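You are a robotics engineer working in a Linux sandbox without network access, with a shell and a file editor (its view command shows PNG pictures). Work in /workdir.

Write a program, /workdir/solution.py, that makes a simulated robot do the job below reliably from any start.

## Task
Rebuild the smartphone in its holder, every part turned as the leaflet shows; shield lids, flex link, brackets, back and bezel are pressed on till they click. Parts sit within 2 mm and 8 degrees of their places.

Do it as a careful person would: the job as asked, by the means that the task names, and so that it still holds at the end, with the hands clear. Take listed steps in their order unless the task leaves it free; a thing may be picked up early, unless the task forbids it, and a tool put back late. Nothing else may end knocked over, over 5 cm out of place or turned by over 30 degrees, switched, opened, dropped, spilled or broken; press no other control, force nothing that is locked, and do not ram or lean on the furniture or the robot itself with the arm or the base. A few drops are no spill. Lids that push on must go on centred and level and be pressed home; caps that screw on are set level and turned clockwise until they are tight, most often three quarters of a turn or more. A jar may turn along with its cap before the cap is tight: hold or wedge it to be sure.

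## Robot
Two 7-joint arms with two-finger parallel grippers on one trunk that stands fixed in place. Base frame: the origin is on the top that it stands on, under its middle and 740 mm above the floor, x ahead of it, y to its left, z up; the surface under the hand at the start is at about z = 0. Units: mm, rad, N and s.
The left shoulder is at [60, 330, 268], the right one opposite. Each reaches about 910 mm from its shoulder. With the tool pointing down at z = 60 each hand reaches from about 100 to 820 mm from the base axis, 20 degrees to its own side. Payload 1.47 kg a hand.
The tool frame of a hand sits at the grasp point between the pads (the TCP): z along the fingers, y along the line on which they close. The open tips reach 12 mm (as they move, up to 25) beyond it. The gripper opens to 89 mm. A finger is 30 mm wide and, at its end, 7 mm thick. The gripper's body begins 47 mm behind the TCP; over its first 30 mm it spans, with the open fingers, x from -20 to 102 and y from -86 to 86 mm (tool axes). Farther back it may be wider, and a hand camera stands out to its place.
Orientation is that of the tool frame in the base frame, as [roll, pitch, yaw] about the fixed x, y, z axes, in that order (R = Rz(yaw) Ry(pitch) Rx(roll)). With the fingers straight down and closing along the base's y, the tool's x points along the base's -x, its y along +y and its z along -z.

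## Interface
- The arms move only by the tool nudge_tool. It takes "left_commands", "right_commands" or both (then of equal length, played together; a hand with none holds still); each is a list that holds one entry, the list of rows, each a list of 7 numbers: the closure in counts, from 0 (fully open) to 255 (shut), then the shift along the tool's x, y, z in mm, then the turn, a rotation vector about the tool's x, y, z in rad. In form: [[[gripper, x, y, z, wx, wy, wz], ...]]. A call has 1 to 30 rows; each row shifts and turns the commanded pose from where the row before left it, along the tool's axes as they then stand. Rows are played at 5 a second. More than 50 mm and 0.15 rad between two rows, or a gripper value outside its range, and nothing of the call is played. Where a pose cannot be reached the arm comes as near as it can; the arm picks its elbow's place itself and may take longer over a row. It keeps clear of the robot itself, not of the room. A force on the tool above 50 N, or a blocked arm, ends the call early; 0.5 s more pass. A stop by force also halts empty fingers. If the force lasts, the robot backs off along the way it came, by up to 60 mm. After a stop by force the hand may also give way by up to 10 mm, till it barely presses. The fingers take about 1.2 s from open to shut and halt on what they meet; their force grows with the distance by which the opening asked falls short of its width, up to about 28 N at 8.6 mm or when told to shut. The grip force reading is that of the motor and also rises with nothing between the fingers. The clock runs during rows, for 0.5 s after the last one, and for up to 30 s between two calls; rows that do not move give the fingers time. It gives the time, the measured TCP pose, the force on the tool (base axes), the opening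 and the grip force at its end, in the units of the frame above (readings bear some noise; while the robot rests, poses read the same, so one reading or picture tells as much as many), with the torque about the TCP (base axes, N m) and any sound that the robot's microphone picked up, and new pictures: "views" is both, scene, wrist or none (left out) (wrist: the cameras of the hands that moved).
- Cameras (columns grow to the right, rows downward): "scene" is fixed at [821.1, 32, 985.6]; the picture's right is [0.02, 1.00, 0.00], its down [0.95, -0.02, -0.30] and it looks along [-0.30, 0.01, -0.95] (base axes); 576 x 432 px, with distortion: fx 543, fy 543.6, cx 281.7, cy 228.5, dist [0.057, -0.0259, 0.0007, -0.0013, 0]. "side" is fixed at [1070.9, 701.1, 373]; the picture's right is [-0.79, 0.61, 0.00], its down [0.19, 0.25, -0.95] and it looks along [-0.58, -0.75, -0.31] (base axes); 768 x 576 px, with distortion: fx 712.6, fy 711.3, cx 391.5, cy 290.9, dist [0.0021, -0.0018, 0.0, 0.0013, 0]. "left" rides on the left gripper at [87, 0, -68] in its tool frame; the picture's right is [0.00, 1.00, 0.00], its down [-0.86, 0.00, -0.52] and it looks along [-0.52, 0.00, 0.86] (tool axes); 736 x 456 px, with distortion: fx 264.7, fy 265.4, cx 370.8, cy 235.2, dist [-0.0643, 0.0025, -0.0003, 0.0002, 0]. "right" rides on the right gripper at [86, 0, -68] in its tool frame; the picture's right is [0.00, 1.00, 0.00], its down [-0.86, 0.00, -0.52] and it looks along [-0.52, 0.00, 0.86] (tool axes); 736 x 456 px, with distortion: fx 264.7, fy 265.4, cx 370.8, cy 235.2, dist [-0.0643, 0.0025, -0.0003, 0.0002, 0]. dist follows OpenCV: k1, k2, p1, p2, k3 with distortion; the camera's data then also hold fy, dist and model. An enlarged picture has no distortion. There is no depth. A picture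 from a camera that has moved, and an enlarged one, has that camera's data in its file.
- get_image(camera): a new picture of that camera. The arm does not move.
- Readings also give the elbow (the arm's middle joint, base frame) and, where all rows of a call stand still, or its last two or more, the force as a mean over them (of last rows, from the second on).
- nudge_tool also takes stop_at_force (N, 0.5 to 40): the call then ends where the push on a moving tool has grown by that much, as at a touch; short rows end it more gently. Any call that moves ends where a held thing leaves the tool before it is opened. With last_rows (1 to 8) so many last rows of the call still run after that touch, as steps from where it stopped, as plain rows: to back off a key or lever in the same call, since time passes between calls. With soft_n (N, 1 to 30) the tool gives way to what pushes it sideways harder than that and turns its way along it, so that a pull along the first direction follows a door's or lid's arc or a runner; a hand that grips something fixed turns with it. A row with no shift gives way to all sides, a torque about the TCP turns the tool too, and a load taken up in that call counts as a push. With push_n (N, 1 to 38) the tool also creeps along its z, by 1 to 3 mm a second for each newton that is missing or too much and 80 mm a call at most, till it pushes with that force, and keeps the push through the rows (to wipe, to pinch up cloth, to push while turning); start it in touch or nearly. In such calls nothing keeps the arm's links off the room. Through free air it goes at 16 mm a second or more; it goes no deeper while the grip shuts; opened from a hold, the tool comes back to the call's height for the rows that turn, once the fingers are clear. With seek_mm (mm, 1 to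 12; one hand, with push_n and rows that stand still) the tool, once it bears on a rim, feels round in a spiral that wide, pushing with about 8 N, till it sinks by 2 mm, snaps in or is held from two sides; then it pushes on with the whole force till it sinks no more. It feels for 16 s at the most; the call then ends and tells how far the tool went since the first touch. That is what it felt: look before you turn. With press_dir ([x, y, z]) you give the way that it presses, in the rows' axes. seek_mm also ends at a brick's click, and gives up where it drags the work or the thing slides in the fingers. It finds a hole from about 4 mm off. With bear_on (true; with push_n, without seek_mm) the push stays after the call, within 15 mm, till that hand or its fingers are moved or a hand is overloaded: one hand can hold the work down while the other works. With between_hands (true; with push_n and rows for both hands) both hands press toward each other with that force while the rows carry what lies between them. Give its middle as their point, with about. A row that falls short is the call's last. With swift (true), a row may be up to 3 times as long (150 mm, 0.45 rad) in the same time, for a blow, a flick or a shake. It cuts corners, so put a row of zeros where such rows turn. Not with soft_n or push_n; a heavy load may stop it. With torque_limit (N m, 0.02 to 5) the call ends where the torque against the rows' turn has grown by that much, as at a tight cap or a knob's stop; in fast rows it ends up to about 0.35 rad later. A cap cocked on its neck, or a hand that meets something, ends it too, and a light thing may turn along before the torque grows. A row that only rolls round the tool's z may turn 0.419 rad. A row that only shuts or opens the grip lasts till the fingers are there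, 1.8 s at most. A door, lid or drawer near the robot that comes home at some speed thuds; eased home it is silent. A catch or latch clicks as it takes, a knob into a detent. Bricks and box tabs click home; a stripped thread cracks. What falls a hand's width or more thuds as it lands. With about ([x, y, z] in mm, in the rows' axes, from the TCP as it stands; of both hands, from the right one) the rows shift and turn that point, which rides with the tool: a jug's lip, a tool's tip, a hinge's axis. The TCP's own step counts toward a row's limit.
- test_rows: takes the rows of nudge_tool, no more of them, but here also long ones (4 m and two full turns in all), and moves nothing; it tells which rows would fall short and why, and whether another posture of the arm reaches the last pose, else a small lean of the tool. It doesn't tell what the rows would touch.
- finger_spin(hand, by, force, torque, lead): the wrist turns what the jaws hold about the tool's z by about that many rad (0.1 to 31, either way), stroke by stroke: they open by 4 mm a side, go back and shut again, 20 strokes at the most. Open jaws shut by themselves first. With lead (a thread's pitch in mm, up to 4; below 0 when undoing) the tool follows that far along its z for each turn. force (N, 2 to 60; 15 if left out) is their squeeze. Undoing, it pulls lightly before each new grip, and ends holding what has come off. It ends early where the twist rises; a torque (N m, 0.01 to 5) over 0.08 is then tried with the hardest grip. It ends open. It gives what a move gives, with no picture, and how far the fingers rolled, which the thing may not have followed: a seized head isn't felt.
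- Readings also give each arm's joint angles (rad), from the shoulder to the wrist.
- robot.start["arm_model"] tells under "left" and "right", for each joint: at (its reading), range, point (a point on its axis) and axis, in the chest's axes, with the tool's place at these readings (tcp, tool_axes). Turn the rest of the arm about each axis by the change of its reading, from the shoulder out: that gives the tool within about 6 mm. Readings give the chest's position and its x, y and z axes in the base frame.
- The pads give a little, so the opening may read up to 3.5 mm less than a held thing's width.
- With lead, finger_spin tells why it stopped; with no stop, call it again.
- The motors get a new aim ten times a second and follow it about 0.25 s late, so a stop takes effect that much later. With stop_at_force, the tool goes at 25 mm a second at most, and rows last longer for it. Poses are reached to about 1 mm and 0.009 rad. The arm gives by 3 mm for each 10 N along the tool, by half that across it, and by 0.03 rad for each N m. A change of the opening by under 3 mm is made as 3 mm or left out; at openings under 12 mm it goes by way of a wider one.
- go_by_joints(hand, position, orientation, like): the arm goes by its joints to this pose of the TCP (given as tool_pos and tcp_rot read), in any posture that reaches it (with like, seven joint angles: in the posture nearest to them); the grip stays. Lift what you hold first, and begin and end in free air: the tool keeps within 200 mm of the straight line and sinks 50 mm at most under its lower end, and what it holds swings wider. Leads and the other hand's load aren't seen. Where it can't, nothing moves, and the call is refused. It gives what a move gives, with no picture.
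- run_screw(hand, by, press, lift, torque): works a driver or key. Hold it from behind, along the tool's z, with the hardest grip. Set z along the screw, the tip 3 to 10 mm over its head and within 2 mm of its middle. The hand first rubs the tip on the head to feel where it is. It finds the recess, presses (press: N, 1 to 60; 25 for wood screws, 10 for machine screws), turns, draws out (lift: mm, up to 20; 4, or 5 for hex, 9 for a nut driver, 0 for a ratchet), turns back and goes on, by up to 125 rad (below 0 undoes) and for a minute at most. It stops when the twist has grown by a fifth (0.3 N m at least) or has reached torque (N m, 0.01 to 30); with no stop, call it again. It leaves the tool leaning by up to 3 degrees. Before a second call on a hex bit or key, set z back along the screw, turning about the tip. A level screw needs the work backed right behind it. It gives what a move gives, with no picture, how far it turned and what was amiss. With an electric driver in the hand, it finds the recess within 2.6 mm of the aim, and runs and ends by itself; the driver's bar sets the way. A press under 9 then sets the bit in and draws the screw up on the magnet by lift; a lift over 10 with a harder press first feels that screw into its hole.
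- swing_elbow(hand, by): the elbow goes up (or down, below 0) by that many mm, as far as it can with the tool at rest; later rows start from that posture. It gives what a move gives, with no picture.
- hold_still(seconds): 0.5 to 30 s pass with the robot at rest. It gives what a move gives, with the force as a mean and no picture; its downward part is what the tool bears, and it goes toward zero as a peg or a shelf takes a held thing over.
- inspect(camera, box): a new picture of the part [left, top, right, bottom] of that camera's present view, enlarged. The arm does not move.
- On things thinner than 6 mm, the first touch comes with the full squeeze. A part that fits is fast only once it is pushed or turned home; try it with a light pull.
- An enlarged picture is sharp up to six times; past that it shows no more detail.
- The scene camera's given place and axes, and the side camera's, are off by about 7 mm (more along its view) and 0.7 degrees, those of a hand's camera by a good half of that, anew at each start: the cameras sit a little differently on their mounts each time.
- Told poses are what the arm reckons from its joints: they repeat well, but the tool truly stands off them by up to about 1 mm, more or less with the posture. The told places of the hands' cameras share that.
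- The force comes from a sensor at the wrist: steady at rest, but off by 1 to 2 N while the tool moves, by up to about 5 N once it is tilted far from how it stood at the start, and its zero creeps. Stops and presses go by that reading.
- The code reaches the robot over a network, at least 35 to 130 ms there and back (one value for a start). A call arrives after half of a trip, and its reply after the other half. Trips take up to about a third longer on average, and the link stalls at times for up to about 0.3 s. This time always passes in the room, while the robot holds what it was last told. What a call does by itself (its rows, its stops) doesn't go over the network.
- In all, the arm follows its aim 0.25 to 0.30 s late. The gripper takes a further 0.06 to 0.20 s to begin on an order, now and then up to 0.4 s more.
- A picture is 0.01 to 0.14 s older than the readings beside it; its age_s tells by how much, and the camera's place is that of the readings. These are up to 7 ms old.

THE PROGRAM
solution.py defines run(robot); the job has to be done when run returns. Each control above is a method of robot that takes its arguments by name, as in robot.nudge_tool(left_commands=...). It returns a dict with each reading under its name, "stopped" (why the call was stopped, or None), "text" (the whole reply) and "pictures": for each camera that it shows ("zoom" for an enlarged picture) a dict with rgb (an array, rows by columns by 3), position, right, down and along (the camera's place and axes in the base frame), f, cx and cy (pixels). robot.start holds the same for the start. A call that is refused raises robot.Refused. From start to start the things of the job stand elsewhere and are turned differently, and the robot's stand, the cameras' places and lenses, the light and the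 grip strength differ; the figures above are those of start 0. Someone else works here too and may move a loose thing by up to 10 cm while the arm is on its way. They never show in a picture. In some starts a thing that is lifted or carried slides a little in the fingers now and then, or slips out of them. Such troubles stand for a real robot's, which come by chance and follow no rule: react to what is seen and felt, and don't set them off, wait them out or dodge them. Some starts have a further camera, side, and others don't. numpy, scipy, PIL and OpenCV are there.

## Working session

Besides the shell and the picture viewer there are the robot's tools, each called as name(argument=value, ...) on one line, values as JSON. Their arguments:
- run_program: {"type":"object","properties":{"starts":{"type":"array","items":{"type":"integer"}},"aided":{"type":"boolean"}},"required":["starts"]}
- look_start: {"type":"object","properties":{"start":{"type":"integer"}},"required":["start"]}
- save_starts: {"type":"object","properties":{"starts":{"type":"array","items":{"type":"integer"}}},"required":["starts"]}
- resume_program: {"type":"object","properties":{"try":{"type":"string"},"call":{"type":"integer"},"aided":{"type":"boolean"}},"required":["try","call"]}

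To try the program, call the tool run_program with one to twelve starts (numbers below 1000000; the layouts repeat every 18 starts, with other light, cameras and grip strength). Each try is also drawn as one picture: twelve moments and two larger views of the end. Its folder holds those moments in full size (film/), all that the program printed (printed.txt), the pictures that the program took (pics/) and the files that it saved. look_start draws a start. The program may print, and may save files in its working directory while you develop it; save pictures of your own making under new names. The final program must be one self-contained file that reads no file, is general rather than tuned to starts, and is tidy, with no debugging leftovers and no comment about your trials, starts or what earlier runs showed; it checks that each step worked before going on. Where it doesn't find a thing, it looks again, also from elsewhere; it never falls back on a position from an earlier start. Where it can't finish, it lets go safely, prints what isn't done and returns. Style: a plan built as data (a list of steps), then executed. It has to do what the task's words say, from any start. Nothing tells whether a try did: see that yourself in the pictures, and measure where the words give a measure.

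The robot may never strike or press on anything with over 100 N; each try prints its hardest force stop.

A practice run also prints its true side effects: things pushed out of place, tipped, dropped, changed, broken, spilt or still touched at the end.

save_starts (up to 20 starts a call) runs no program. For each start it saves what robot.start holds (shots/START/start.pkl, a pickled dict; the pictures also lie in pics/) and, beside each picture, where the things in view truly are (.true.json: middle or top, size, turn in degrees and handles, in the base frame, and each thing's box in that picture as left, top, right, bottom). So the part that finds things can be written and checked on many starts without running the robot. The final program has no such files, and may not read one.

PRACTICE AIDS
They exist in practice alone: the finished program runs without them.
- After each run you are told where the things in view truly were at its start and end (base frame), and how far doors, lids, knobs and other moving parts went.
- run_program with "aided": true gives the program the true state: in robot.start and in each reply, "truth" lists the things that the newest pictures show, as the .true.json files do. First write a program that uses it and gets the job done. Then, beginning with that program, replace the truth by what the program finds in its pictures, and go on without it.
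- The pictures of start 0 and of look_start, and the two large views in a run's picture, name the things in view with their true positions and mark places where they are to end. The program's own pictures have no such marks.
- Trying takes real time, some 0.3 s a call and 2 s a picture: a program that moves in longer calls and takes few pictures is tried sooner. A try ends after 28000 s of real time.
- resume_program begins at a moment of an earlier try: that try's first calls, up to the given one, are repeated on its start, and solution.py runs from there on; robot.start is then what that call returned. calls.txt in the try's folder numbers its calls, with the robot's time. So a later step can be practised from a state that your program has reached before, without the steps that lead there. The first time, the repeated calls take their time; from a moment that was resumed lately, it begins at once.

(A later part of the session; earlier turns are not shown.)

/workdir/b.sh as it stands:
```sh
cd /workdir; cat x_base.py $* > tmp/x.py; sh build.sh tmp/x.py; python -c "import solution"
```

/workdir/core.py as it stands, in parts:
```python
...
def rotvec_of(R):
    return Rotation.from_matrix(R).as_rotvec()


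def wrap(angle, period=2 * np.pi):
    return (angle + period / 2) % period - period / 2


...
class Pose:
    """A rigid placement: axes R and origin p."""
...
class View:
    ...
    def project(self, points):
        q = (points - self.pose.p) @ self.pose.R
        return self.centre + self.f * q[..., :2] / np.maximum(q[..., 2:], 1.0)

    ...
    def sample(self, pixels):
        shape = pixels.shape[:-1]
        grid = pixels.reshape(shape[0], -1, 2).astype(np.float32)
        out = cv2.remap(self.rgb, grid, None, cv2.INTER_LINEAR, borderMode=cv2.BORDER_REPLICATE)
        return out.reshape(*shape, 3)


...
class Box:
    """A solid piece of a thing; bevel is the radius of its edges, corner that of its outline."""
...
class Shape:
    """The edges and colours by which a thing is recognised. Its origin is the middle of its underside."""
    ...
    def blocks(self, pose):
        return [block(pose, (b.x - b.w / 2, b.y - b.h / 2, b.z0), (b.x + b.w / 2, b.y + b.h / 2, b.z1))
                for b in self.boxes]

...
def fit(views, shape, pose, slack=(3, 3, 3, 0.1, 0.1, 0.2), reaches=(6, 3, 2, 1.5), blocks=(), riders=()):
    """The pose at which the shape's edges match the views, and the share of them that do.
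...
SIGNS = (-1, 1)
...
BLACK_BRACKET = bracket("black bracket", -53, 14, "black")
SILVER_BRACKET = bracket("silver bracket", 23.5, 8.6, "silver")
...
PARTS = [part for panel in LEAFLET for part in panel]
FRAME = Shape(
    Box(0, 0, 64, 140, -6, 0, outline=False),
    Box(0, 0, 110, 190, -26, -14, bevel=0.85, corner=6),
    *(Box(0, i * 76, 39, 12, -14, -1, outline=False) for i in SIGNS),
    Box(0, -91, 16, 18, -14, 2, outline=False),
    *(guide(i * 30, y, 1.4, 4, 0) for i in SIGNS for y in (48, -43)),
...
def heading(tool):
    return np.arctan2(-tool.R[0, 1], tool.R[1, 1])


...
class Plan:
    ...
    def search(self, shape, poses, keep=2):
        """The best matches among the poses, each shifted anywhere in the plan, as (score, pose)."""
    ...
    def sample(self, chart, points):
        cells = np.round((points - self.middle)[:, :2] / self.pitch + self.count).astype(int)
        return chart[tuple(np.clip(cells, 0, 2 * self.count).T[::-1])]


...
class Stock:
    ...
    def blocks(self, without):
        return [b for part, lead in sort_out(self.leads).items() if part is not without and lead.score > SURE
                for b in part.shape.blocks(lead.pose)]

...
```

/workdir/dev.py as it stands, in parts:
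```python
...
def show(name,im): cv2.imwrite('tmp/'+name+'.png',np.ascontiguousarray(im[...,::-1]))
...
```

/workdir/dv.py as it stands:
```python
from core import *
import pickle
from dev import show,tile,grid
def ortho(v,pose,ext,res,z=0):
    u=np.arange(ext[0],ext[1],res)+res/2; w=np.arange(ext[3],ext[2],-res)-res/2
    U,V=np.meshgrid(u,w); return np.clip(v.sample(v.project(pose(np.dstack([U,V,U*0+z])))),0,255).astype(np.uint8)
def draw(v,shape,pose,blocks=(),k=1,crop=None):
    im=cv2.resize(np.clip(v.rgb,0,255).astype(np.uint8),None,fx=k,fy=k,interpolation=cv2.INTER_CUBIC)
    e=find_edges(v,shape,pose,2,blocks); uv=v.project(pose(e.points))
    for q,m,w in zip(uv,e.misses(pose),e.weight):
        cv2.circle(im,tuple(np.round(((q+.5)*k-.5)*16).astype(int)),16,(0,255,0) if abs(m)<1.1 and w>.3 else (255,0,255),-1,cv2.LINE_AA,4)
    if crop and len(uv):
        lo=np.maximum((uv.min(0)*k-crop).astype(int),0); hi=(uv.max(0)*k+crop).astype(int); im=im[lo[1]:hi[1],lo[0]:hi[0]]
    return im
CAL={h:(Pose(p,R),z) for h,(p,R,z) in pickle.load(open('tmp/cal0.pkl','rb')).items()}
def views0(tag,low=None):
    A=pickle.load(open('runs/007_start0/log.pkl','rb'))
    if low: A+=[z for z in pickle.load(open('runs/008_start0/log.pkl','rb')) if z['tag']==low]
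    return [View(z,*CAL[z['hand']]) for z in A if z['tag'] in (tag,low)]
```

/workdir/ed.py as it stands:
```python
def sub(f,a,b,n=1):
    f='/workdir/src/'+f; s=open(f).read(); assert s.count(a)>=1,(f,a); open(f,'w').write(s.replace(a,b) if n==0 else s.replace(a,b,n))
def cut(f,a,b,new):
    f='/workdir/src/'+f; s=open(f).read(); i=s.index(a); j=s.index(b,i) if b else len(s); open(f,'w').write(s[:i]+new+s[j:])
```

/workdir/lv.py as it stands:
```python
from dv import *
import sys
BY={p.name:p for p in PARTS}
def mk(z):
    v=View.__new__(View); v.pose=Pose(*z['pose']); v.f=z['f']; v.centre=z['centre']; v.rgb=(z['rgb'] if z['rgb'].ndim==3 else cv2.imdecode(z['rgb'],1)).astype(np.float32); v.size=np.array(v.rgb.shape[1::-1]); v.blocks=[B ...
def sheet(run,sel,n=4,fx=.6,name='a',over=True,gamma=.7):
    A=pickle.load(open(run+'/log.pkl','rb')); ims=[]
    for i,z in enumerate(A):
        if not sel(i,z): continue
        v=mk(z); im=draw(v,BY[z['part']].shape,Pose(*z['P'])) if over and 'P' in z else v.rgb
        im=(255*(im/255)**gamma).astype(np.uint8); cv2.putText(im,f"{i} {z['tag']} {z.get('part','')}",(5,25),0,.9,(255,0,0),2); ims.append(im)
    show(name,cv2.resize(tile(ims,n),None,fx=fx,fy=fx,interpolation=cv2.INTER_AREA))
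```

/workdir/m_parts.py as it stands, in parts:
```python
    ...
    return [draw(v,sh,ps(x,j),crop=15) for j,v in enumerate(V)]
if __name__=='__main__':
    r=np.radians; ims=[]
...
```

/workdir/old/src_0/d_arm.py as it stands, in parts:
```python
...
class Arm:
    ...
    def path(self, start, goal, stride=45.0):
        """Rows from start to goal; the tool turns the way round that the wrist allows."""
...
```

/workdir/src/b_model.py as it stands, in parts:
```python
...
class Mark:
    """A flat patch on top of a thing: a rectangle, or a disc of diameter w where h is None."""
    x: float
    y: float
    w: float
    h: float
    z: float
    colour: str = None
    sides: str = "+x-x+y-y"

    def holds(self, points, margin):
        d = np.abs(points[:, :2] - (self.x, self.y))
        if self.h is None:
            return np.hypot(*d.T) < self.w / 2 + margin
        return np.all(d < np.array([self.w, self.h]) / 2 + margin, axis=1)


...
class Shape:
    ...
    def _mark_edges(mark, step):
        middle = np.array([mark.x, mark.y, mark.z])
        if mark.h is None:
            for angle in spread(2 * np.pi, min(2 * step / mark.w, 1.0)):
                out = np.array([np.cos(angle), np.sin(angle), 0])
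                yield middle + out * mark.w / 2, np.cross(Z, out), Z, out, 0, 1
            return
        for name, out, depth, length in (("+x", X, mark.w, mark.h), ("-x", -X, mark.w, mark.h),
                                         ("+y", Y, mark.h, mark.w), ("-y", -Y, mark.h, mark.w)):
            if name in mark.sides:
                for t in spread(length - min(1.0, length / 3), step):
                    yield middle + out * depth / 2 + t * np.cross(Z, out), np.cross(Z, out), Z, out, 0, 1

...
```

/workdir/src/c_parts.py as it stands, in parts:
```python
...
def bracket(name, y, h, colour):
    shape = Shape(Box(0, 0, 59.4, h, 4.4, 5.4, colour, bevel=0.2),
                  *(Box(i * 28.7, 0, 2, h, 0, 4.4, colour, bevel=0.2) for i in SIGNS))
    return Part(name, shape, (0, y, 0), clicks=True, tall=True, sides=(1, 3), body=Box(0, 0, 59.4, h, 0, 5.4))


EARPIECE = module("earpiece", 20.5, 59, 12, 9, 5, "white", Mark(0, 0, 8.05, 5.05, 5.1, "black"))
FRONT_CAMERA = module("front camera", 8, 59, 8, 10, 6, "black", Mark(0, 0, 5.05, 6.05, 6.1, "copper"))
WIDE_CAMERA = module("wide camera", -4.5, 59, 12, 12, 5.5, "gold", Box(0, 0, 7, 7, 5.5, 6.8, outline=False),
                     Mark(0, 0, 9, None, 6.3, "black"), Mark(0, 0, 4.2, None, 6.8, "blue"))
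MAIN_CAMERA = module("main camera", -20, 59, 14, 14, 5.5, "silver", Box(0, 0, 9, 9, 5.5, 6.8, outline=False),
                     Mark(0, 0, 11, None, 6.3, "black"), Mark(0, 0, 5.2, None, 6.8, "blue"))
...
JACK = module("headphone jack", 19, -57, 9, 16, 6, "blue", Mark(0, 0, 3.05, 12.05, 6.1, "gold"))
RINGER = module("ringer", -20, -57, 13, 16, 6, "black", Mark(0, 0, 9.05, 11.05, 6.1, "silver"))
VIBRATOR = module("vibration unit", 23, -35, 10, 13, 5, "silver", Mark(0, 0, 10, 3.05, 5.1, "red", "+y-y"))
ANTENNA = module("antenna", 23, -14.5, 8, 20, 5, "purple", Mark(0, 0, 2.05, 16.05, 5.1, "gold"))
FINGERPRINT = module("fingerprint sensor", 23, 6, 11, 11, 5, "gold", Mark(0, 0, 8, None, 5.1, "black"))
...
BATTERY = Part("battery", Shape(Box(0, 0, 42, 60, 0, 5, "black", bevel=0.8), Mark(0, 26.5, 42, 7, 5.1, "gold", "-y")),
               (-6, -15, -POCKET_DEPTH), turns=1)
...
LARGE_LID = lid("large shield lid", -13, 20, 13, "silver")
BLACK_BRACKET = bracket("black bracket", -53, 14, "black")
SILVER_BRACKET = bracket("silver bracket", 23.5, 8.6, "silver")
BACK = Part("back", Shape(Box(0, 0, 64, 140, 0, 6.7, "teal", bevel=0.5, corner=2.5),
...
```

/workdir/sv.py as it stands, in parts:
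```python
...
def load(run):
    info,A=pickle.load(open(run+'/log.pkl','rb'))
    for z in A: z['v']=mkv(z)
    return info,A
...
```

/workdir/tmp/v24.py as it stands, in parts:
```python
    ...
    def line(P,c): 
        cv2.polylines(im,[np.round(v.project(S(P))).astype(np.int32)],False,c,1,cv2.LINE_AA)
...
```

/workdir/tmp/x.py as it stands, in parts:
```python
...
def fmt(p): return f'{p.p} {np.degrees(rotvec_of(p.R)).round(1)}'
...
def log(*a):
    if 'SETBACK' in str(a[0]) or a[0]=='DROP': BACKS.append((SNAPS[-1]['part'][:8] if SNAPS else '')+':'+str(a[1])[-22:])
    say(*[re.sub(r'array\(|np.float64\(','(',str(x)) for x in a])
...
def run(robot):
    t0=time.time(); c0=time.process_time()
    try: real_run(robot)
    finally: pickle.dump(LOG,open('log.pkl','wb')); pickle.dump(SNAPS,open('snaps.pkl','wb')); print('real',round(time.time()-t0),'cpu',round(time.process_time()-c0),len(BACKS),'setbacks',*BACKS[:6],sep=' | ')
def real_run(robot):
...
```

```bash
cd /workdir; awk '/== black br/{f=1} /== silver/{exit} f' runs/037_start45/log.txt | sed -n 11,60p | cut -c1-150; python - <<'E'
from lv import *
for run,idx in(('037_start45',(295,296,297)),('037_start47',(218,219,220)),('037_start50',(225,226,227))):
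    A=pickle.load(open(f'runs/{run}/log.pkl','rb'))
    for i in idx: print(run,i,A[i]['tag'],A[i]['tool'][0],np.degrees(heading(Pose(*A[i]['tool']))))
sheet('runs/037_start50',lambda i,z:i in(223,225,226,227),n=2,fx=.9)
E
```

```text
   frame [-0.97 -0.6   0.01] 0.21 0.78
[295]     steer 1.24 0.28 [-1. -0. -6.] [0. 1. 1.]
     steer 0.49 0.13 [-0. -0.  0.] [-2. -2.  0.]
     steer 1.43 0.22 [-1. -1. -0.] [ 3.  2. -1.]
     steer 1.06 0.12 [-1. -0.  0.] [-1.  0.  0.]
     steer 0.85 0.05 [-1.  0. -0.] [-1. -1.  0.]
  steered [-0.93  2.83  2.95] [-0.   0.5 -0.5]
     down [-0.83  2.93  2.45] 3.18 1.8
     steer 3.18 0.12 [3. 1. 0.] [-1.  0.  1.]
     steer 0.48 0.13 [-0. -1. -0.] [4. 2. 0.]
     steer 1.04 0.13 [1. 0. 0.] [-2.  0.  0.]
     steer 0.51 0.11 [-1.  1. -0.] [-2. -3.  0.]
     steer 1.21 0.08 [ 1. -0. -0.] [ 2. -1.  0.]
  steered [ 0.43 -1.38  3.94] [-1.1 -0.1  0.2]
     down [ 0.34 -1.79  1.84] 1.9 2.4
     steer 1.7 0.13 [-1. -0.  1.] [-2.  3.  0.]
     steer 0.28 0.18 [ 0. -1. -0.] [ 3.  0. -1.]
     steer 0.76 0.14 [ 0.  0. -0.] [ 1. -3.  1.]
     steer 0.73 0.14 [ 0.  1. -0.] [-2.  2.  0.]
     steer 0.28 0.14 [ 0. -0. -0.] [0. 1. 0.]
  steered [-0.08  0.85  3.4 ] [ 0.5 -0.2  0.2]
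     down [0.08 0.53 2.7 ] 0.64 1.8
     steer 0.33 0.13 [0. 0. 0.] [ 0. -1.  0.]
     steer 0.21 0.2 [ 0. -0. -0.] [1. 0. 0.]
  steered [-0.18  0.09  3.86] [0.1 0.3 0.2]
     down [-0.29  0.38  2.76] 0.5 2.5
     steer 0.4 0.2 [ 0. -0. -0.] [ 1. -1.  0.]
     steer 0.61 0.13 [-0. -0. -0.] [ 0.  2. -1.]
     steer 0.96 0.14 [ 0. -1. -0.] [0. 0. 0.]
     steer 0.34 0.17 [ 0.  1. -0.] [-3. -1.  0.]
     steer 0.94 0.27 [ 0. -1. -0.] [2. 0. 1.]
  steered [-0.6   0.33  3.55] [-0.  -0.1  0.3]
     down [-0.89 -0.1   1.74] 0.92 2.2
     steer 0.93 0.13 [-0.  1.  1.] [ 0. -2.  0.]
     steer 0.47 0.11 [-0. -0. -0.] [-2. -1.  0.]
     steer 0.53 0.15 [-0. -0. -0.] [0. 2. 0.]
     steer 0.55 0.11 [ 0. -1. -0.] [ 4.  2. -1.]
     steer 0.82 0.2 [ 1.  0. -1.] [0. 1. 0.]
  steered [ 0.19 -1.05  3.16] [ 1.  -0.9 -0.2]
     down [-0.41 -1.36  2.07] 1.48 1.9
     steer 0.91 0.11 [-1. -0.  1.] [-1. -1.  0.]
     steer 1.1 0.11 [-1.  0.  0.] [0. 0. 0.]
     steer 0.87 0.13 [-1.  0. -0.] [-1. -1.  0.]
     steer 2.81 0.12 [ 3.  1. -0.] [-1.  1.  0.]
     steer 0.84 0.2 [-1. -1. -0.] [ 2. -1.  0.]
  steered [ 0.14 -0.62  3.91] [-0.4 -0.6 -0.1]
     down [-0.2  -1.03  1.81] 1.07 3.0
     steer 0.76 0.11 [-1. -0.  2.] [-1. -1.  0.]
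     steer 1.12 0.16 [ 1.  0. -0.] [1. 0. 0.]
     steer 0.84 0.09 [-1.  0. -0.] [ 0. -1.  0.]
037_start45 295 seat [545.2 -64.7  62. ] 178.33906115574655
037_start45 296 after [526.6 -65.8  90. ] 178.51058348946745
037_start45 297 after [448.3 -63.9 112.7] 178.51058348946745
037_start47 218 seat [558.5 111.9  61.6] 175.30046858797473
037_start47 219 after [536.8 110.8  90.4] 175.35910977250182
037_start47 220 after [459.2 117.1 112.7] 175.35910977250182
037_start50 225 seat [543.9  50.4  61.4] 179.88573517953967
037_start50 226 after [532.4  50.7  92.3] 180.0
037_start50 227 after [454.3  50.8 114.1] 180.0
```

View /workdir/tmp/a.png

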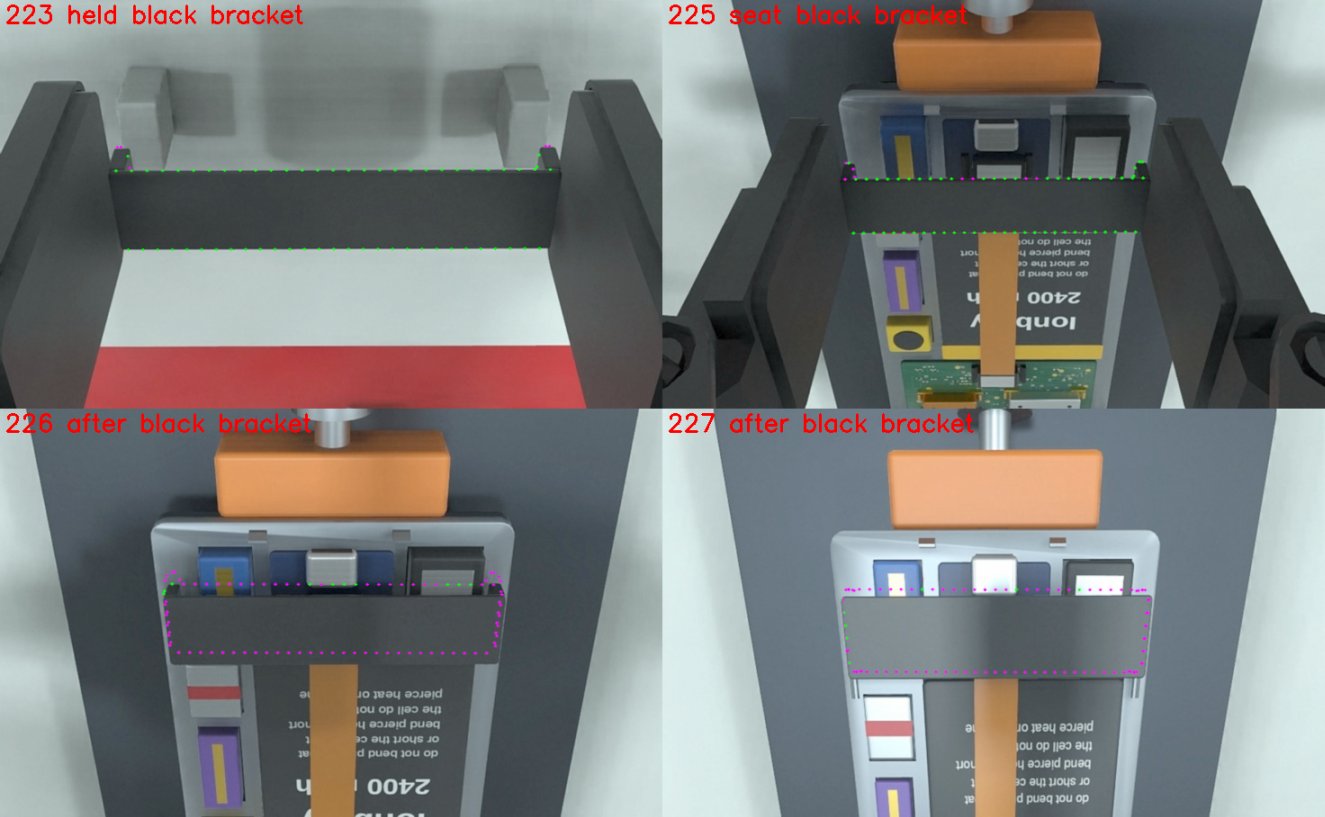

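```bash
cd /workdir; awk '$2>1752 && $2<1790' runs/037_start45/calls.txt | cut -c1-260 | head -40; head -3 runs/037_start45/calls.txt | cut -c1-300; cat runs/037_start45/printed.txt | head -20 | cut -c1-300
```

```text
1220 1752.1 s nudge_tool
1221 1752.2 s inspect
1222 1753.3 s nudge_tool
1223 1755.3 s go_by_joints
1224 1756.6 s nudge_tool
1225 1756.8 s inspect
1226 1758.6 s nudge_tool
1227 1759.8 s nudge_tool
1228 1761.1 s nudge_tool
1229 1762.3 s nudge_tool
1230 1763.6 s nudge_tool
1231 1764.9 s nudge_tool
1232 1766.1 s nudge_tool
1233 1767.4 s nudge_tool
1234 1768.6 s nudge_tool
1235 1769.9 s nudge_tool
1236 1771.2 s nudge_tool
1237 1772.5 s nudge_tool
1238 1773.7 s nudge_tool
1239 1775.0 s nudge_tool
1240 1776.3 s nudge_tool
1241 1777.5 s nudge_tool
1242 1778.8 s nudge_tool
1243 1780.0 s nudge_tool
1244 1781.3 s nudge_tool
1245 1782.5 s nudge_tool
1246 1783.8 s nudge_tool
1247 1785.1 s nudge_tool
1248 1786.3 s nudge_tool
1249 1787.6 s nudge_tool
1250 1788.8 s nudge_tool
1 4.2 s go_by_joints
2 5.5 s nudge_tool
3 5.6 s inspect
Could not fit the back: the left arm was stopped: stopped (left hand): the held thing left the tool; the commanded pose is now the measured one.
Not done: fit the back; fit the bezel
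real | 2872 | cpu | 309 | 7 | setbacks | earpiece:the fingers lost it | earpiece:the fingers lost it | earpiece:the fingers lost it | earpiece:it is no longer there | back:it slid in the fingers | back:it slid in the fingers
```

```bash
cd /workdir; python - <<'E'
import re,glob,collections,pickle,numpy as np
from lv import *
# per steering episode: rms of misfit after a step minus predicted error, with tool pose
rows=[]
for f in sorted(glob.glob('runs/037_*/log.txt')):
    A=pickle.load(open(f.replace('log.txt','log.pkl'),'rb'))
    part=None; cur=None
    for l in open(f):
        m=re.search(r'== (.*) [\d.]+$',l)
        if m: part=m.group(1)
        m=re.search(r' choose (\w+)',l)
        if m: side=m.group(1)
        m=re.search(r'\[(\d+)\]     steer ',l)
        if m:
            z=A[int(m.group(1))]; cur=dict(run=f[14:16],part=part,side=side,p=z['tool'][0],h=np.degrees(heading(Pose(*z['tool']))),m=[]); rows.append(cur); continue
        m=re.search(r'     steer ([\d.]+) ([\d.]+)',l)
        if m and cur: cur['m'].append(float(m.group(1)))
rows=[r for r in rows if r['m']]
for r in sorted(rows,key=lambda r:-np.sqrt(np.mean(np.square(r['m']))))[:32]:
    s=np.array([60,330 if r['side']=='left' else -330]); d=r['p'][:2]-s
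    print(r['run'],r['part'][:10].ljust(10),r['side'][0],r['p'].round(),round(r['h']),'dist',round(np.hypot(*d)),'J7~',round(np.degrees(wrap(np.radians(r['h'])-np.arctan2(d[1],d[0])-np.pi))),len(r['m']),np.sqrt(np.mean(np.square(r['m']))).round(2),max(r['m']))
print(len(rows))
E
```

```text
45 black brac l [545. -65.  62.] 178 dist 625 J7~ 37 36 1.09 3.18
39 headphone  r [420.  -2.  64.] -87 dist 487 J7~ 51 9 0.91 1.39
37 black brac l [548.   0.  62.] 179 dist 589 J7~ 34 17 0.9 1.92
52 vibration  l [508. 173.  63.] 180 dist 475 J7~ 19 9 0.84 1.6
43 charging b l [533. 100.  62.] -180 dist 526 J7~ 26 4 0.81 1.02
37 ringer     r [541. -22.  64.] -90 dist 571 J7~ 57 4 0.77 1.21
44 charging b l [511. -35.  63.] -5 dist 580 J7~ -146 14 0.77 1.3
52 antenna    l [488. 173.  63.] -180 dist 456 J7~ 20 4 0.72 0.86
46 front came r [552.  10.  64.] -101 dist 598 J7~ 44 4 0.71 0.9
43 front came r [426.  98.  64.] -90 dist 563 J7~ 41 4 0.71 0.95
45 fingerprin r [472. -39.  63.] 179 dist 505 J7~ -37 4 0.7 0.84
52 headphone  l [542. 175.  64.] 90 dist 506 J7~ -72 19 0.69 1.13
37 charging b l [535.   1.  63.] 180 dist 578 J7~ 35 4 0.68 1.02
37 main camer r [426. -28.  64.] 91 dist 475 J7~ -129 4 0.67 0.8
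44 ringer     l [506. -12.  65.] 86 dist 563 J7~ -56 4 0.66 1.05
52 battery    r [497. 144.  63.] 180 dist 645 J7~ -47 3 0.66 1.0
45 silver bra l [457. -64.  62.] 179 dist 559 J7~ 44 9 0.66 0.98
48 charging b l [549.  72.  62.] 174 dist 553 J7~ 21 8 0.66 0.99
45 main board r [455. -61.  58.] 179 dist 478 J7~ -36 12 0.65 0.98
44 black brac l [502. -33.  62.] 176 dist 573 J7~ 35 9 0.65 1.1
47 black brac l [558. 112.  62.] 175 dist 544 J7~ 19 27 0.63 1.15
38 back       l [534.  81.  61.] 16 dist 535 J7~ -136 11 0.63 0.96
41 earpiece   l [590.  60.  63.] 84 dist 594 J7~ -69 16 0.63 0.96
38 main board l [563.  90.  59.] 16 dist 557 J7~ -138 9 0.62 1.03
43 main camer r [426.  71.  64.] -90 dist 543 J7~ 42 4 0.62 1.04
37 fingerprin r [471.  24.  63.] -180 dist 542 J7~ -41 9 0.62 1.15
47 fingerprin r [489. 140.  63.] 175 dist 636 J7~ -52 8 0.61 1.03
38 earpiece   l [597.  80.  64.] -163 dist 592 J7~ 42 4 0.61 0.83
44 front came r [620. -39.  64.] -94 dist 631 J7~ 58 11 0.61 0.98
48 main board r [472.  82.  58.] 174 dist 583 J7~ -51 14 0.61 0.98
37 flex link  l [470.   0.  66.] -180 dist 526 J7~ 39 27 0.61 1.11
38 charging b l [487.  68.  62.] 16 dist 501 J7~ -132 9 0.61 1.01
188
```

```bash
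cd /workdir; cat > tmp/tl.py <<'E'
import re,glob,collections,pickle,numpy as np
from lv import *
R=collections.defaultdict(list)
for f in sorted(glob.glob('runs/037_*/log.txt')):
    A=pickle.load(open(f.replace('log.txt','log.pkl'),'rb')); S=pickle.load(open(f.replace('log.txt','snaps.pkl'),'rb'))
    mats={s:S[0]['arms'][i][3][0][2]-26 for i,s in enumerate(('left','right'))}
    part=None
    for l in open(f):
        m=re.search(r'== (.*) [\d.]+$',l)
        if m: part=m.group(1)
        m=re.search(r' choose (\w+) .* w ([\d.]+) .*seat (\w+)',l)
        if m: side,w,seat=m.group(1),float(m.group(2)),m.group(3)=='True'
        m=re.search(r'\[(\d+)\]  refit',l)
        if m: z=A[int(m.group(1))]['P'][0][2]
        m=re.search(r'  touch True ([-\d.]+) \[(.*)\]',l)
        if m and seat:
            e=float(m.group(1)); fz=float(m.group(2).split()[2]); h=z+e-mats[side]
            R[part,w].append((h-9*(h>5)+0.0*fz,fz,z-mats[side]-9*(h>5)))
for k,v in sorted(R.items(),key=lambda i:i[0][1]):
    v=np.array(v); print(k,len(v),'tip-mat',v[:,0].mean().round(2),v[:,0].std().round(2),'F',v[:,1].mean().round(1),'seen',v[:,2].mean().round(2),v[:,2].std().round(2))
E
python tmp/tl.py
```

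```text
('antenna', 8.0) 10 tip-mat 0.15 0.09 F 2.7 seen 0.25 0.16
('earpiece', 9.0) 8 tip-mat 0.15 0.13 F 2.7 seen 0.12 0.16
('front camera', 10.0) 13 tip-mat 0.11 0.12 F 2.5 seen 0.3 0.29
('vibration unit', 10.0) 12 tip-mat 0.08 0.09 F 3.0 seen 0.22 0.15
('flex link', 11.0) 9 tip-mat 0.16 0.19 F 3.1 seen -0.28 0.51
('fingerprint sensor', 11.0) 10 tip-mat 0.1 0.18 F 2.5 seen 0.51 0.28
('earpiece', 12.0) 4 tip-mat -0.05 0.13 F 2.6 seen -0.39 0.35
('wide camera', 12.0) 13 tip-mat 0.01 0.1 F 2.6 seen -0.46 0.27
('ringer', 13.0) 2 tip-mat -1.76 1.86 F 2.4 seen -2.2 1.56
('main camera', 14.0) 13 tip-mat 0.09 0.16 F 2.6 seen -0.11 0.21
('small shield lid', 15.0) 10 tip-mat 0.09 0.1 F 2.4 seen 0.06 0.3
('headphone jack', 16.0) 12 tip-mat 0.04 0.14 F 2.6 seen -0.13 0.41
('ringer', 16.0) 11 tip-mat 0.16 0.15 F 2.6 seen -0.56 1.17
('bezel', 17.0) 4 tip-mat 0.15 0.16 F 2.8 seen 0.17 0.28
('large shield lid', 20.0) 9 tip-mat 0.05 0.09 F 2.3 seen -0.08 0.31
('charging board', 22.0) 11 tip-mat 0.12 0.15 F 2.5 seen 0.32 0.25
('bezel', 33.0) 2 tip-mat -0.02 0.03 F 3.4 seen -0.21 0.16
('battery', 42.0) 10 tip-mat 0.16 0.12 F 2.4 seen 0.04 0.28
('main board', 54.0) 10 tip-mat 0.1 0.13 F 2.6 seen 0.32 0.19
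('black bracket', 59.4) 8 tip-mat 0.15 0.12 F 3.0 seen 0.02 0.34
('silver bracket', 59.4) 9 tip-mat 0.45 1.13 F 2.9 seen 0.09 0.19
('back', 64.0) 24 tip-mat 1.05 1.53 F 3.0 seen -1.64 2.72
```

```bash
cd /workdir; cat > tmp/br.py <<'E'
from lv import *
import glob
for f in sorted(glob.glob('runs/037_*/log.pkl')):
    A=pickle.load(open(f,'rb')); I=[i for i,z in enumerate(A) if z['tag']=='review']
    J=[i for i,z in enumerate(A) if z.get('part')=='silver bracket']
    if not J: continue
    I=[i for i in I if i>J[-1]][:2]
    if len(I)<2: continue
    vs=[mk(A[i]) for i in I]; out=[]
    for p in (BLACK_BRACKET,SILVER_BRACKET):
        P,s=max((fit(vs,p.shape,Pose(np.add(p.seat,(0,d,0))),(1,1,1,.1,.1,.1),(5,3,2,1.5)) for d in(-1,0,1)),key=lambda r:r[1]); out.append(f'{fmt(P)} {s:.2f}')
    print(f[14:16],I,*out)
    last=vs
v=last[1]
x,y=np.meshgrid(np.arange(-36,36,.06),np.arange(-36,-66,-.06))
im=v.sample(v.project(np.dstack([x,y,0*x+2.1])))
for t in range(-64,-36,2): cv2.line(im,(0,int((-36-t)/.06)),(25,int((-36-t)/.06)),(255,0,0)); cv2.putText(im,str(t),(28,int((-36-t)/.06)+4),0,.4,(255,0,0))
show('a',im)
E
python tmp/br.py
```

```text
Traceback (most recent call last):
  File "/workdir/tmp/br.py", line 11, in <module>
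    P,s=max((fit(vs,p.shape,Pose(np.add(p.seat,(0,d,0))),(1,1,1,.1,.1,.1),(5,3,2,1.5)) for d in(-1,0,1)),key=lambda r:r[1]); out.append(f'{fmt(P)} {s:.2f}')
                                                                                                                                           ^^^
NameError: name 'fmt' is not defined. Did you mean: 'fit'?
```

View /workdir/tmp/a.png

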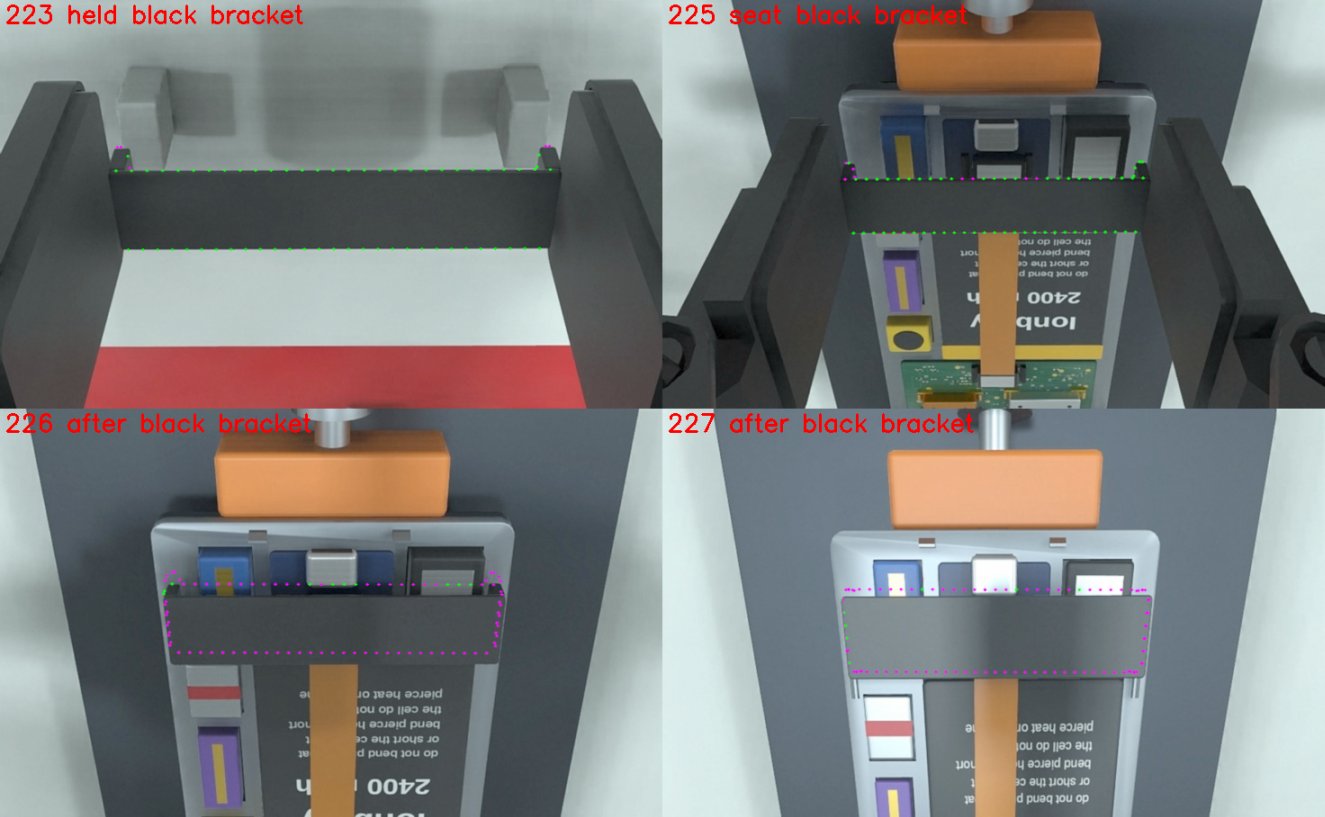

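```bash
cd /workdir; cat >> lv.py <<'E'
np.set_printoptions(precision=2,suppress=True,linewidth=200)
def fmt(p): return f'{p.p} {np.degrees(rotvec_of(p.R)).round(1)}'
E
python tmp/br.py
```

```text
37 [243, 244] [ -0.09 -53.82   0.15] [ 3.8  0.1 -3.3] 0.91 [-0.11 24.02  0.27] [ 5.3 -0.4 -0.5] 0.98
38 [243, 244] [ -0.01 -53.77   0.13] [4.6 0.2 0.3] 0.83 [-0.06 24.04  0.35] [5.9 0.1 0.2] 1.00
44 [231, 232] [ -0.08 -54.09   0.2 ] [-1.5 -0.5  0. ] 0.86 [-0.15 23.95  0.41] [ 5.2 -0.2  0.1] 0.99
45 [308, 309] [  0.09 -53.93   0.02] [ 4.1 -0.   0.9] 0.92 [-0.02 24.    0.52] [ 6.1  0.7 -0.1] 0.98
47 [231, 232] [ -0.04 -53.89   0.08] [ 3.7  0.1 -0.9] 0.93 [ 0.09 23.96  0.42] [5.4 1.1 0.1] 0.97
48 [261, 262] [  0.08 -54.09   0.06] [ 3.9 -0.3  0.2] 0.89 [-0.05 23.89  0.47] [ 4.5 -0.6 -0.1] 0.98
50 [238, 239] [ -0.12 -53.86  -0.04] [4.  0.2 3.4] 0.90 [-0.17 24.06  0.07] [ 5.9 -0.6  0.2] 0.96
52 [543, 544] [  0.05 -53.96   0.08] [ 3.8 -0.   0. ] 0.90 [-0.1  23.93  0.22] [ 4.7 -0.8 -0.3] 0.98[ WARN:0@1.320] global loadsave.cpp:1063 imwrite_ Unsupported depth image for selected encoder is fallbacked to CV_8U.
```

View /workdir/tmp/a.png

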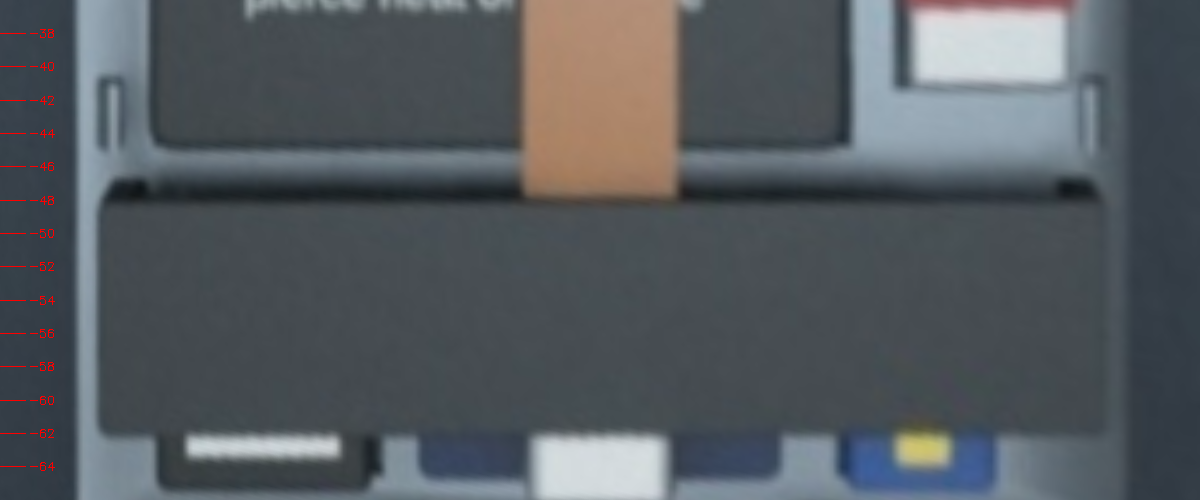

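```bash
cd /workdir; cat > tmp/refine.py <<'E'
from lv import *
import glob,sys
from scipy.optimize import minimize
RUNS={f:pickle.load(open(f,'rb')) for f in sorted(glob.glob('runs/037_*/log.pkl'))}
def episodes(name,tag='after'):
    out=[]
    for f,A in RUNS.items():
        I=[i for i,z in enumerate(A) if z['tag']==tag and z.get('part')==name]
        if len(I)>=2 and I[-1]-I[-2]==1: out.append([mk(A[i]) for i in I[-2:]])
    return out
def reviews(name):
    out=[]
    for f,A in RUNS.items():
        J=[i for i,z in enumerate(A) if z.get('part')==name and z['tag']=='after']
        I=[i for i,z in enumerate(A) if z['tag']=='review' and J and i>J[-1]][:2]
        if len(I)==2: out.append([mk(A[i]) for i in I])
    return out
def built(part):
    return FRAME.blocks(Pose())+[b for p in PARTS[:PARTS.index(part)] for b in p.shape.blocks(Pose(p.seat))]
def rate(shape,eps,seat,blocks,slack=(1,1,1,.1,.1,.1)):
    r=[fit(vs,shape,Pose(seat),slack,(5,3,2,1.5),blocks) for vs in eps]
    d=np.array([np.r_[P.p-seat,np.degrees(rotvec_of(P.R))] for P,s in r])
    return f'score {np.mean([s for _,s in r]):.3f} mean {np.median(d,0)} sd {d.std(0)}'
if __name__=='__main__':
  for part,seat,hs in((BLACK_BRACKET,(0,-54,0),(13.6,14,14.4)),(SILVER_BRACKET,(0,24,0),(8,8.6,9))):
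    eps=reviews('silver bracket')[:5]; B=built(part)
    for h in hs:
        for z0,z1 in((4.4,5.4),(4.6,5.2),(4.2,5.2)):
            sh=Shape(Box(0,0,59.4,h,z0,z1,'black',bevel=.2),*(Box(i*28.7,0,2,h,0,z0,'black',bevel=.2) for i in SIGNS))
            print(part.name,h,z0,z1,rate(sh,eps,seat,B))
E
python tmp/refine.py
```

```text
black bracket 13.6 4.4 5.4 score 0.882 mean [-0.06 -0.09  0.33  0.29  0.21 -0.03] sd [0.07 0.1  0.16 2.34 0.3  1.44]
black bracket 13.6 4.6 5.2 score 0.888 mean [-0.06 -0.2   0.43 -1.3  -0.21  0.1 ] sd [0.07 0.08 0.17 2.05 0.3  1.45]
black bracket 13.6 4.2 5.2 score 0.875 mean [-0.05 -0.09  0.53  0.36  0.2   0.01] sd [0.06 0.09 0.15 2.25 0.32 1.45]
black bracket 14 4.4 5.4 score 0.886 mean [-0.03  0.12  0.13  3.92  0.12 -0.05] sd [0.07 0.11 0.05 2.18 0.19 1.44]
black bracket 14 4.6 5.2 score 0.888 mean [-0.04  0.03  0.28  2.19 -0.04  0.08] sd [0.06 0.09 0.07 2.02 0.26 1.45]
black bracket 14 4.2 5.2 score 0.873 mean [-0.04  0.12  0.31  3.97  0.09 -0.04] sd [0.07 0.1  0.04 2.2  0.19 1.45]
black bracket 14.4 4.4 5.4 score 0.797 mean [-0.04  0.33  0.09  7.43 -0.05 -0.04] sd [0.05 0.08 0.1  2.22 0.16 1.16]
black bracket 14.4 4.6 5.2 score 0.833 mean [-0.04  0.27  0.24  5.71 -0.19 -0.03] sd [0.06 0.09 0.08 1.85 0.14 1.25]
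black bracket 14.4 4.2 5.2 score 0.810 mean [-0.04  0.31  0.24  7.43  0.   -0.03] sd [0.05 0.08 0.11 2.18 0.17 1.18]
silver bracket 8 4.4 5.4 score 0.642 mean [-0.08 -0.22  0.35 -1.25  0.19  0.09] sd [0.07 0.05 0.1  0.48 0.5  0.35]
silver bracket 8 4.6 5.2 score 0.653 mean [-0.06 -0.21  0.39 -1.61 -0.14  0.03] sd [0.08 0.06 0.07 0.63 0.48 0.34]
silver bracket 8 4.2 5.2 score 0.648 mean [-0.07 -0.22  0.46 -1.46 -0.12  0.08] sd [0.07 0.05 0.1  0.59 0.48 0.36]
silver bracket 8.6 4.4 5.4 score 0.986 mean [-0.05 -0.08  0.37  4.51  0.13  0.09] sd [0.08 0.04 0.09 0.55 0.54 0.29]
silver bracket 8.6 4.6 5.2 score 0.988 mean [-0.05  0.01  0.43  5.87 -0.22  0.07] sd [0.08 0.03 0.07 0.3  0.54 0.28]
silver bracket 8.6 4.2 5.2 score 0.991 mean [-0.08 -0.06  0.44  5.14 -0.39 -0.15] sd [0.05 0.06 0.17 0.84 0.42 0.28]
silver bracket 9 4.4 5.4 score 0.973 mean [-0.02 -0.62  0.02 -2.36 -0.13 -0.16] sd [0.05 0.02 0.17 0.47 0.35 0.25]
silver bracket 9 4.6 5.2 score 0.976 mean [-0.08 -0.6   0.17 -1.7  -0.59 -0.23] sd [0.06 0.02 0.18 0.52 0.45 0.28]
silver bracket 9 4.2 5.2 score 0.974 mean [-0.07 -0.59  0.19 -2.19 -0.36 -0.18] sd [0.06 0.03 0.18 0.62 0.42 0.27]
```

```bash
cd /workdir; python - <<'E'
from ed import *
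sub('b_model.py','''    """A flat patch on top of a thing: a rectangle, or a disc of diameter w where h is None."""''','''    """A patch on top of a thing: a rectangle, or a disc of diameter w where h is None; a disc may stand proud."""''')
sub('b_model.py','''    sides: str = "+x-x+y-y"

''','''    sides: str = "+x-x+y-y"
    proud: float = 0.0

''')
sub('b_model.py','''                yield middle + out * mark.w / 2, np.cross(Z, out), Z, out, 0, 1
''','''                yield middle + out * mark.w / 2, np.cross(Z, out), Z, out, 0, not mark.proud
                if mark.proud:
                    yield middle + out * mark.w / 2 - mark.proud * Z, np.cross(Z, out), -Z, out, 0, 0
''')
sub('c_parts.py','bracket("black bracket", -53, 14, "black")','bracket("black bracket", -54, 13.7, "black")')
sub('c_parts.py','bracket("silver bracket", 23.5, 8.6, "silver")','bracket("silver bracket", 23.8, 8.6, "silver")')
E
sh b.sh x_none.py; cat > tmp/r2.py <<'E'
import sys; sys.path.insert(0,'tmp')
from refine import *
def cam(w,d,dl,H,top,c,zl):
    return Shape(Box(0,0,w,w,0,H,c,bevel=.85),Box(0,0,w-5,w-5,H,top,outline=False),Mark(0,0,d,None,top,'black',proud=top-H),Mark(0,0,dl,None,zl,'blue'))
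for part,w,d,dl,c in((MAIN_CAMERA,14,11,5.2,'silver'),(WIDE_CAMERA,12,9,4.2,'gold')):
    eps=episodes(part.name)[:8]; B=built(part)
    print(part.name,'old',rate(part.shape,eps,part.seat,B))
    for H,top,zl in((5.5,6.7,6.8),(5.5,6.3,6.4),(5,6.5,6.6),(5,6.2,6.3),(5,6.0,6.1),(5.2,6.6,6.7),(5.5,7,7.1)):
        print(part.name,H,top,zl,rate(cam(w,d,dl,H,top,c,zl),eps,part.seat,B))
for part,vs in((FINGERPRINT,[(5,5.1,0),(5,5.5,.5),(4.6,5.1,.5),(4.5,5.5,1)]),):
    eps=episodes(part.name)[:8]; B=built(part)
    for H,z,p in vs: print(part.name,H,z,p,rate(Shape(Box(0,0,11,11,0,H,'gold',bevel=.85),Mark(0,0,8,None,z,'black',proud=p)),eps,part.seat,B))
for part in(JACK,RINGER,EARPIECE,FRONT_CAMERA,VIBRATOR,ANTENNA,BATTERY):
    eps=episodes(part.name)[:8]; B=built(part); b,m=part.shape.pieces
    for d in(0,-.5):
        b2,m2=copy.copy(b),copy.copy(m); b2.z1+=d; m2.z+=d
        print(part.name,d,rate(Shape(b2,m2),eps,part.seat,B))
E
python tmp/r2.py
```

```text
main camera old score 0.896 mean [ 0.36  0.3  -0.57  2.92 -3.43 -0.02] sd [0.4  0.24 0.1  2.65 1.94 0.89]
main camera 5.5 6.7 6.8 score 0.859 mean [-0.25  0.16 -0.01  0.49  0.84  0.07] sd [0.24 0.48 0.12 4.27 0.76 0.77]
main camera 5.5 6.3 6.4 score 0.875 mean [-0.29  0.09  0.26 -0.06  1.9   0.22] sd [0.17 0.42 0.16 4.04 0.97 1.07]
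main camera 5 6.5 6.6 score 0.860 mean [-0.26  0.16  0.23 -0.34  1.19  0.2 ] sd [0.23 0.5  0.1  4.64 1.1  0.75]
main camera 5 6.2 6.3 score 0.869 mean [-0.26  0.18  0.44  0.11  1.11  0.17] sd [0.24 0.41 0.13 4.05 0.74 0.99]
main camera 5 6.0 6.1 score 0.887 mean [-0.3   0.14  0.59  0.28  1.48  0.2 ] sd [0.2  0.35 0.15 3.33 0.66 1.28]
main camera 5.2 6.6 6.7 score 0.862 mean [-0.24  0.13  0.08 -0.57  1.22  0.09] sd [0.25 0.51 0.06 4.69 0.91 0.96]
main camera 5.5 7 7.1 score 0.843 mean [-0.27  0.29 -0.26  0.66  1.1   0.12] sd [0.29 0.56 0.08 4.67 1.06 0.35]
wide camera old score 0.837 mean [ 0.32  0.08 -0.8   0.7  -2.12  0.16] sd [0.34 0.36 0.41 2.95 2.63 1.3 ]
wide camera 5.5 6.7 6.8 score 0.814 mean [-0.11  0.15 -0.18  1.22  1.76 -0.18] sd [0.2  0.28 0.31 2.83 1.89 1.57]
wide camera 5.5 6.3 6.4 score 0.854 mean [-0.29  0.15 -0.01  1.45  3.23  0.06] sd [0.19 0.2  0.35 2.04 1.71 1.61]
wide camera 5 6.5 6.6 score 0.800 mean [-0.11  0.23  0.1   1.65  0.85 -0.09] sd [0.17 0.39 0.32 3.78 1.41 1.62]
wide camera 5 6.2 6.3 score 0.809 mean [-0.07  0.12  0.24  1.37  1.65 -0.03] sd [0.17 0.32 0.35 3.27 1.61 1.53]
wide camera 5 6.0 6.1 score 0.831 mean [-0.12  0.07  0.35  0.84  2.31 -0.05] sd [0.15 0.27 0.37 2.83 1.68 1.47]
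wide camera 5.2 6.6 6.7 score 0.793 mean [-0.1   0.16 -0.03  1.61  1.16 -0.08] sd [0.17 0.38 0.32 3.59 1.44 1.57]
wide camera 5.5 7 7.1 score 0.798 mean [-0.13  0.09 -0.32  1.56  1.16 -0.66] sd [0.23 0.4  0.27 3.88 2.14 1.79]
fingerprint sensor 5 5.1 0 score 0.996 mean [-0.05 -0.07  0.36 -0.03 -0.3  -0.1 ] sd [0.25 0.26 0.06 0.68 0.45 0.23]
fingerprint sensor 5 5.5 0.5 score 0.920 mean [-0.03 -0.12  0.53 -0.22 -0.21 -0.06] sd [0.26 0.2  0.05 0.36 0.54 0.17]
fingerprint sensor 4.6 5.1 0.5 score 0.921 mean [-0.04 -0.18  0.92 -0.3  -0.25 -0.12] sd [0.27 0.21 0.13 1.14 0.6  0.16]
fingerprint sensor 4.5 5.5 1 score 0.901 mean [-0.03 -0.21  1.04 -0.37 -0.21 -0.13] sd [0.27 0.24 0.41 1.84 0.61 0.15]
headphone jack 0 score 0.962 mean [-0.07 -0.02 -0.41  0.19  1.6   0.09] sd [0.17 0.12 0.06 0.27 1.8  0.56]
headphone jack -0.5 score 0.958 mean [-0.08 -0.02  0.09  0.21  1.61  0.1 ] sd [0.16 0.12 0.06 0.28 1.8  0.56]
ringer 0 score 0.920 mean [ 0.02  0.   -0.29  0.25  0.66  0.15] sd [0.15 0.16 0.12 0.41 0.92 0.22]
ringer -0.5 score 0.920 mean [0.02 0.   0.21 0.23 0.67 0.15] sd [0.15 0.16 0.12 0.41 0.92 0.22]
earpiece 0 score 0.989 mean [ 0.1  -0.03 -0.04  0.75 -0.4  -0.16] sd [0.18 0.23 0.05 1.07 0.59 0.81]
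earpiece -0.5 score 0.990 mean [ 0.09 -0.03  0.45  0.66 -0.41 -0.13] sd [0.18 0.22 0.05 1.07 0.59 0.81]
front camera 0 score 0.895 mean [ 0.03 -0.07  0.02  0.48 -1.53  0.03] sd [0.13 0.09 0.05 0.44 1.56 0.44]
front camera -0.5 score 0.887 mean [ 0.03 -0.06  0.51  0.56 -1.62  0.  ] sd [0.13 0.08 0.05 0.46 1.64 0.44]
vibration unit 0 score 0.911 mean [-0.02 -0.05 -0.05 -0.27 -0.06 -0.21] sd [0.18 0.23 0.12 1.22 0.12 0.36]
vibration unit -0.5 score 0.909 mean [-0.02 -0.05  0.45 -0.27 -0.05 -0.21] sd [0.18 0.22 0.12 1.21 0.11 0.35]
antenna 0 score 0.934 mean [-0.11 -0.02  0.08 -0.03 -0.13 -0.03] sd [0.16 0.15 0.13 0.61 1.16 0.25]
antenna -0.5 score 0.935 mean [-0.14 -0.02  0.56  0.01  0.4  -0.02] sd [0.16 0.15 0.14 0.65 1.19 0.25]
battery 0 score 0.979 mean [-0.05  0.1   0.43 -0.02  0.01 -0.02] sd [0.1  0.15 0.17 0.45 0.86 0.25]
battery -0.5 score 0.978 mean [-0.05  0.1   0.91  0.01  0.01 -0.02] sd [0.1  0.15 0.17 0.46 0.86 0.25]
```

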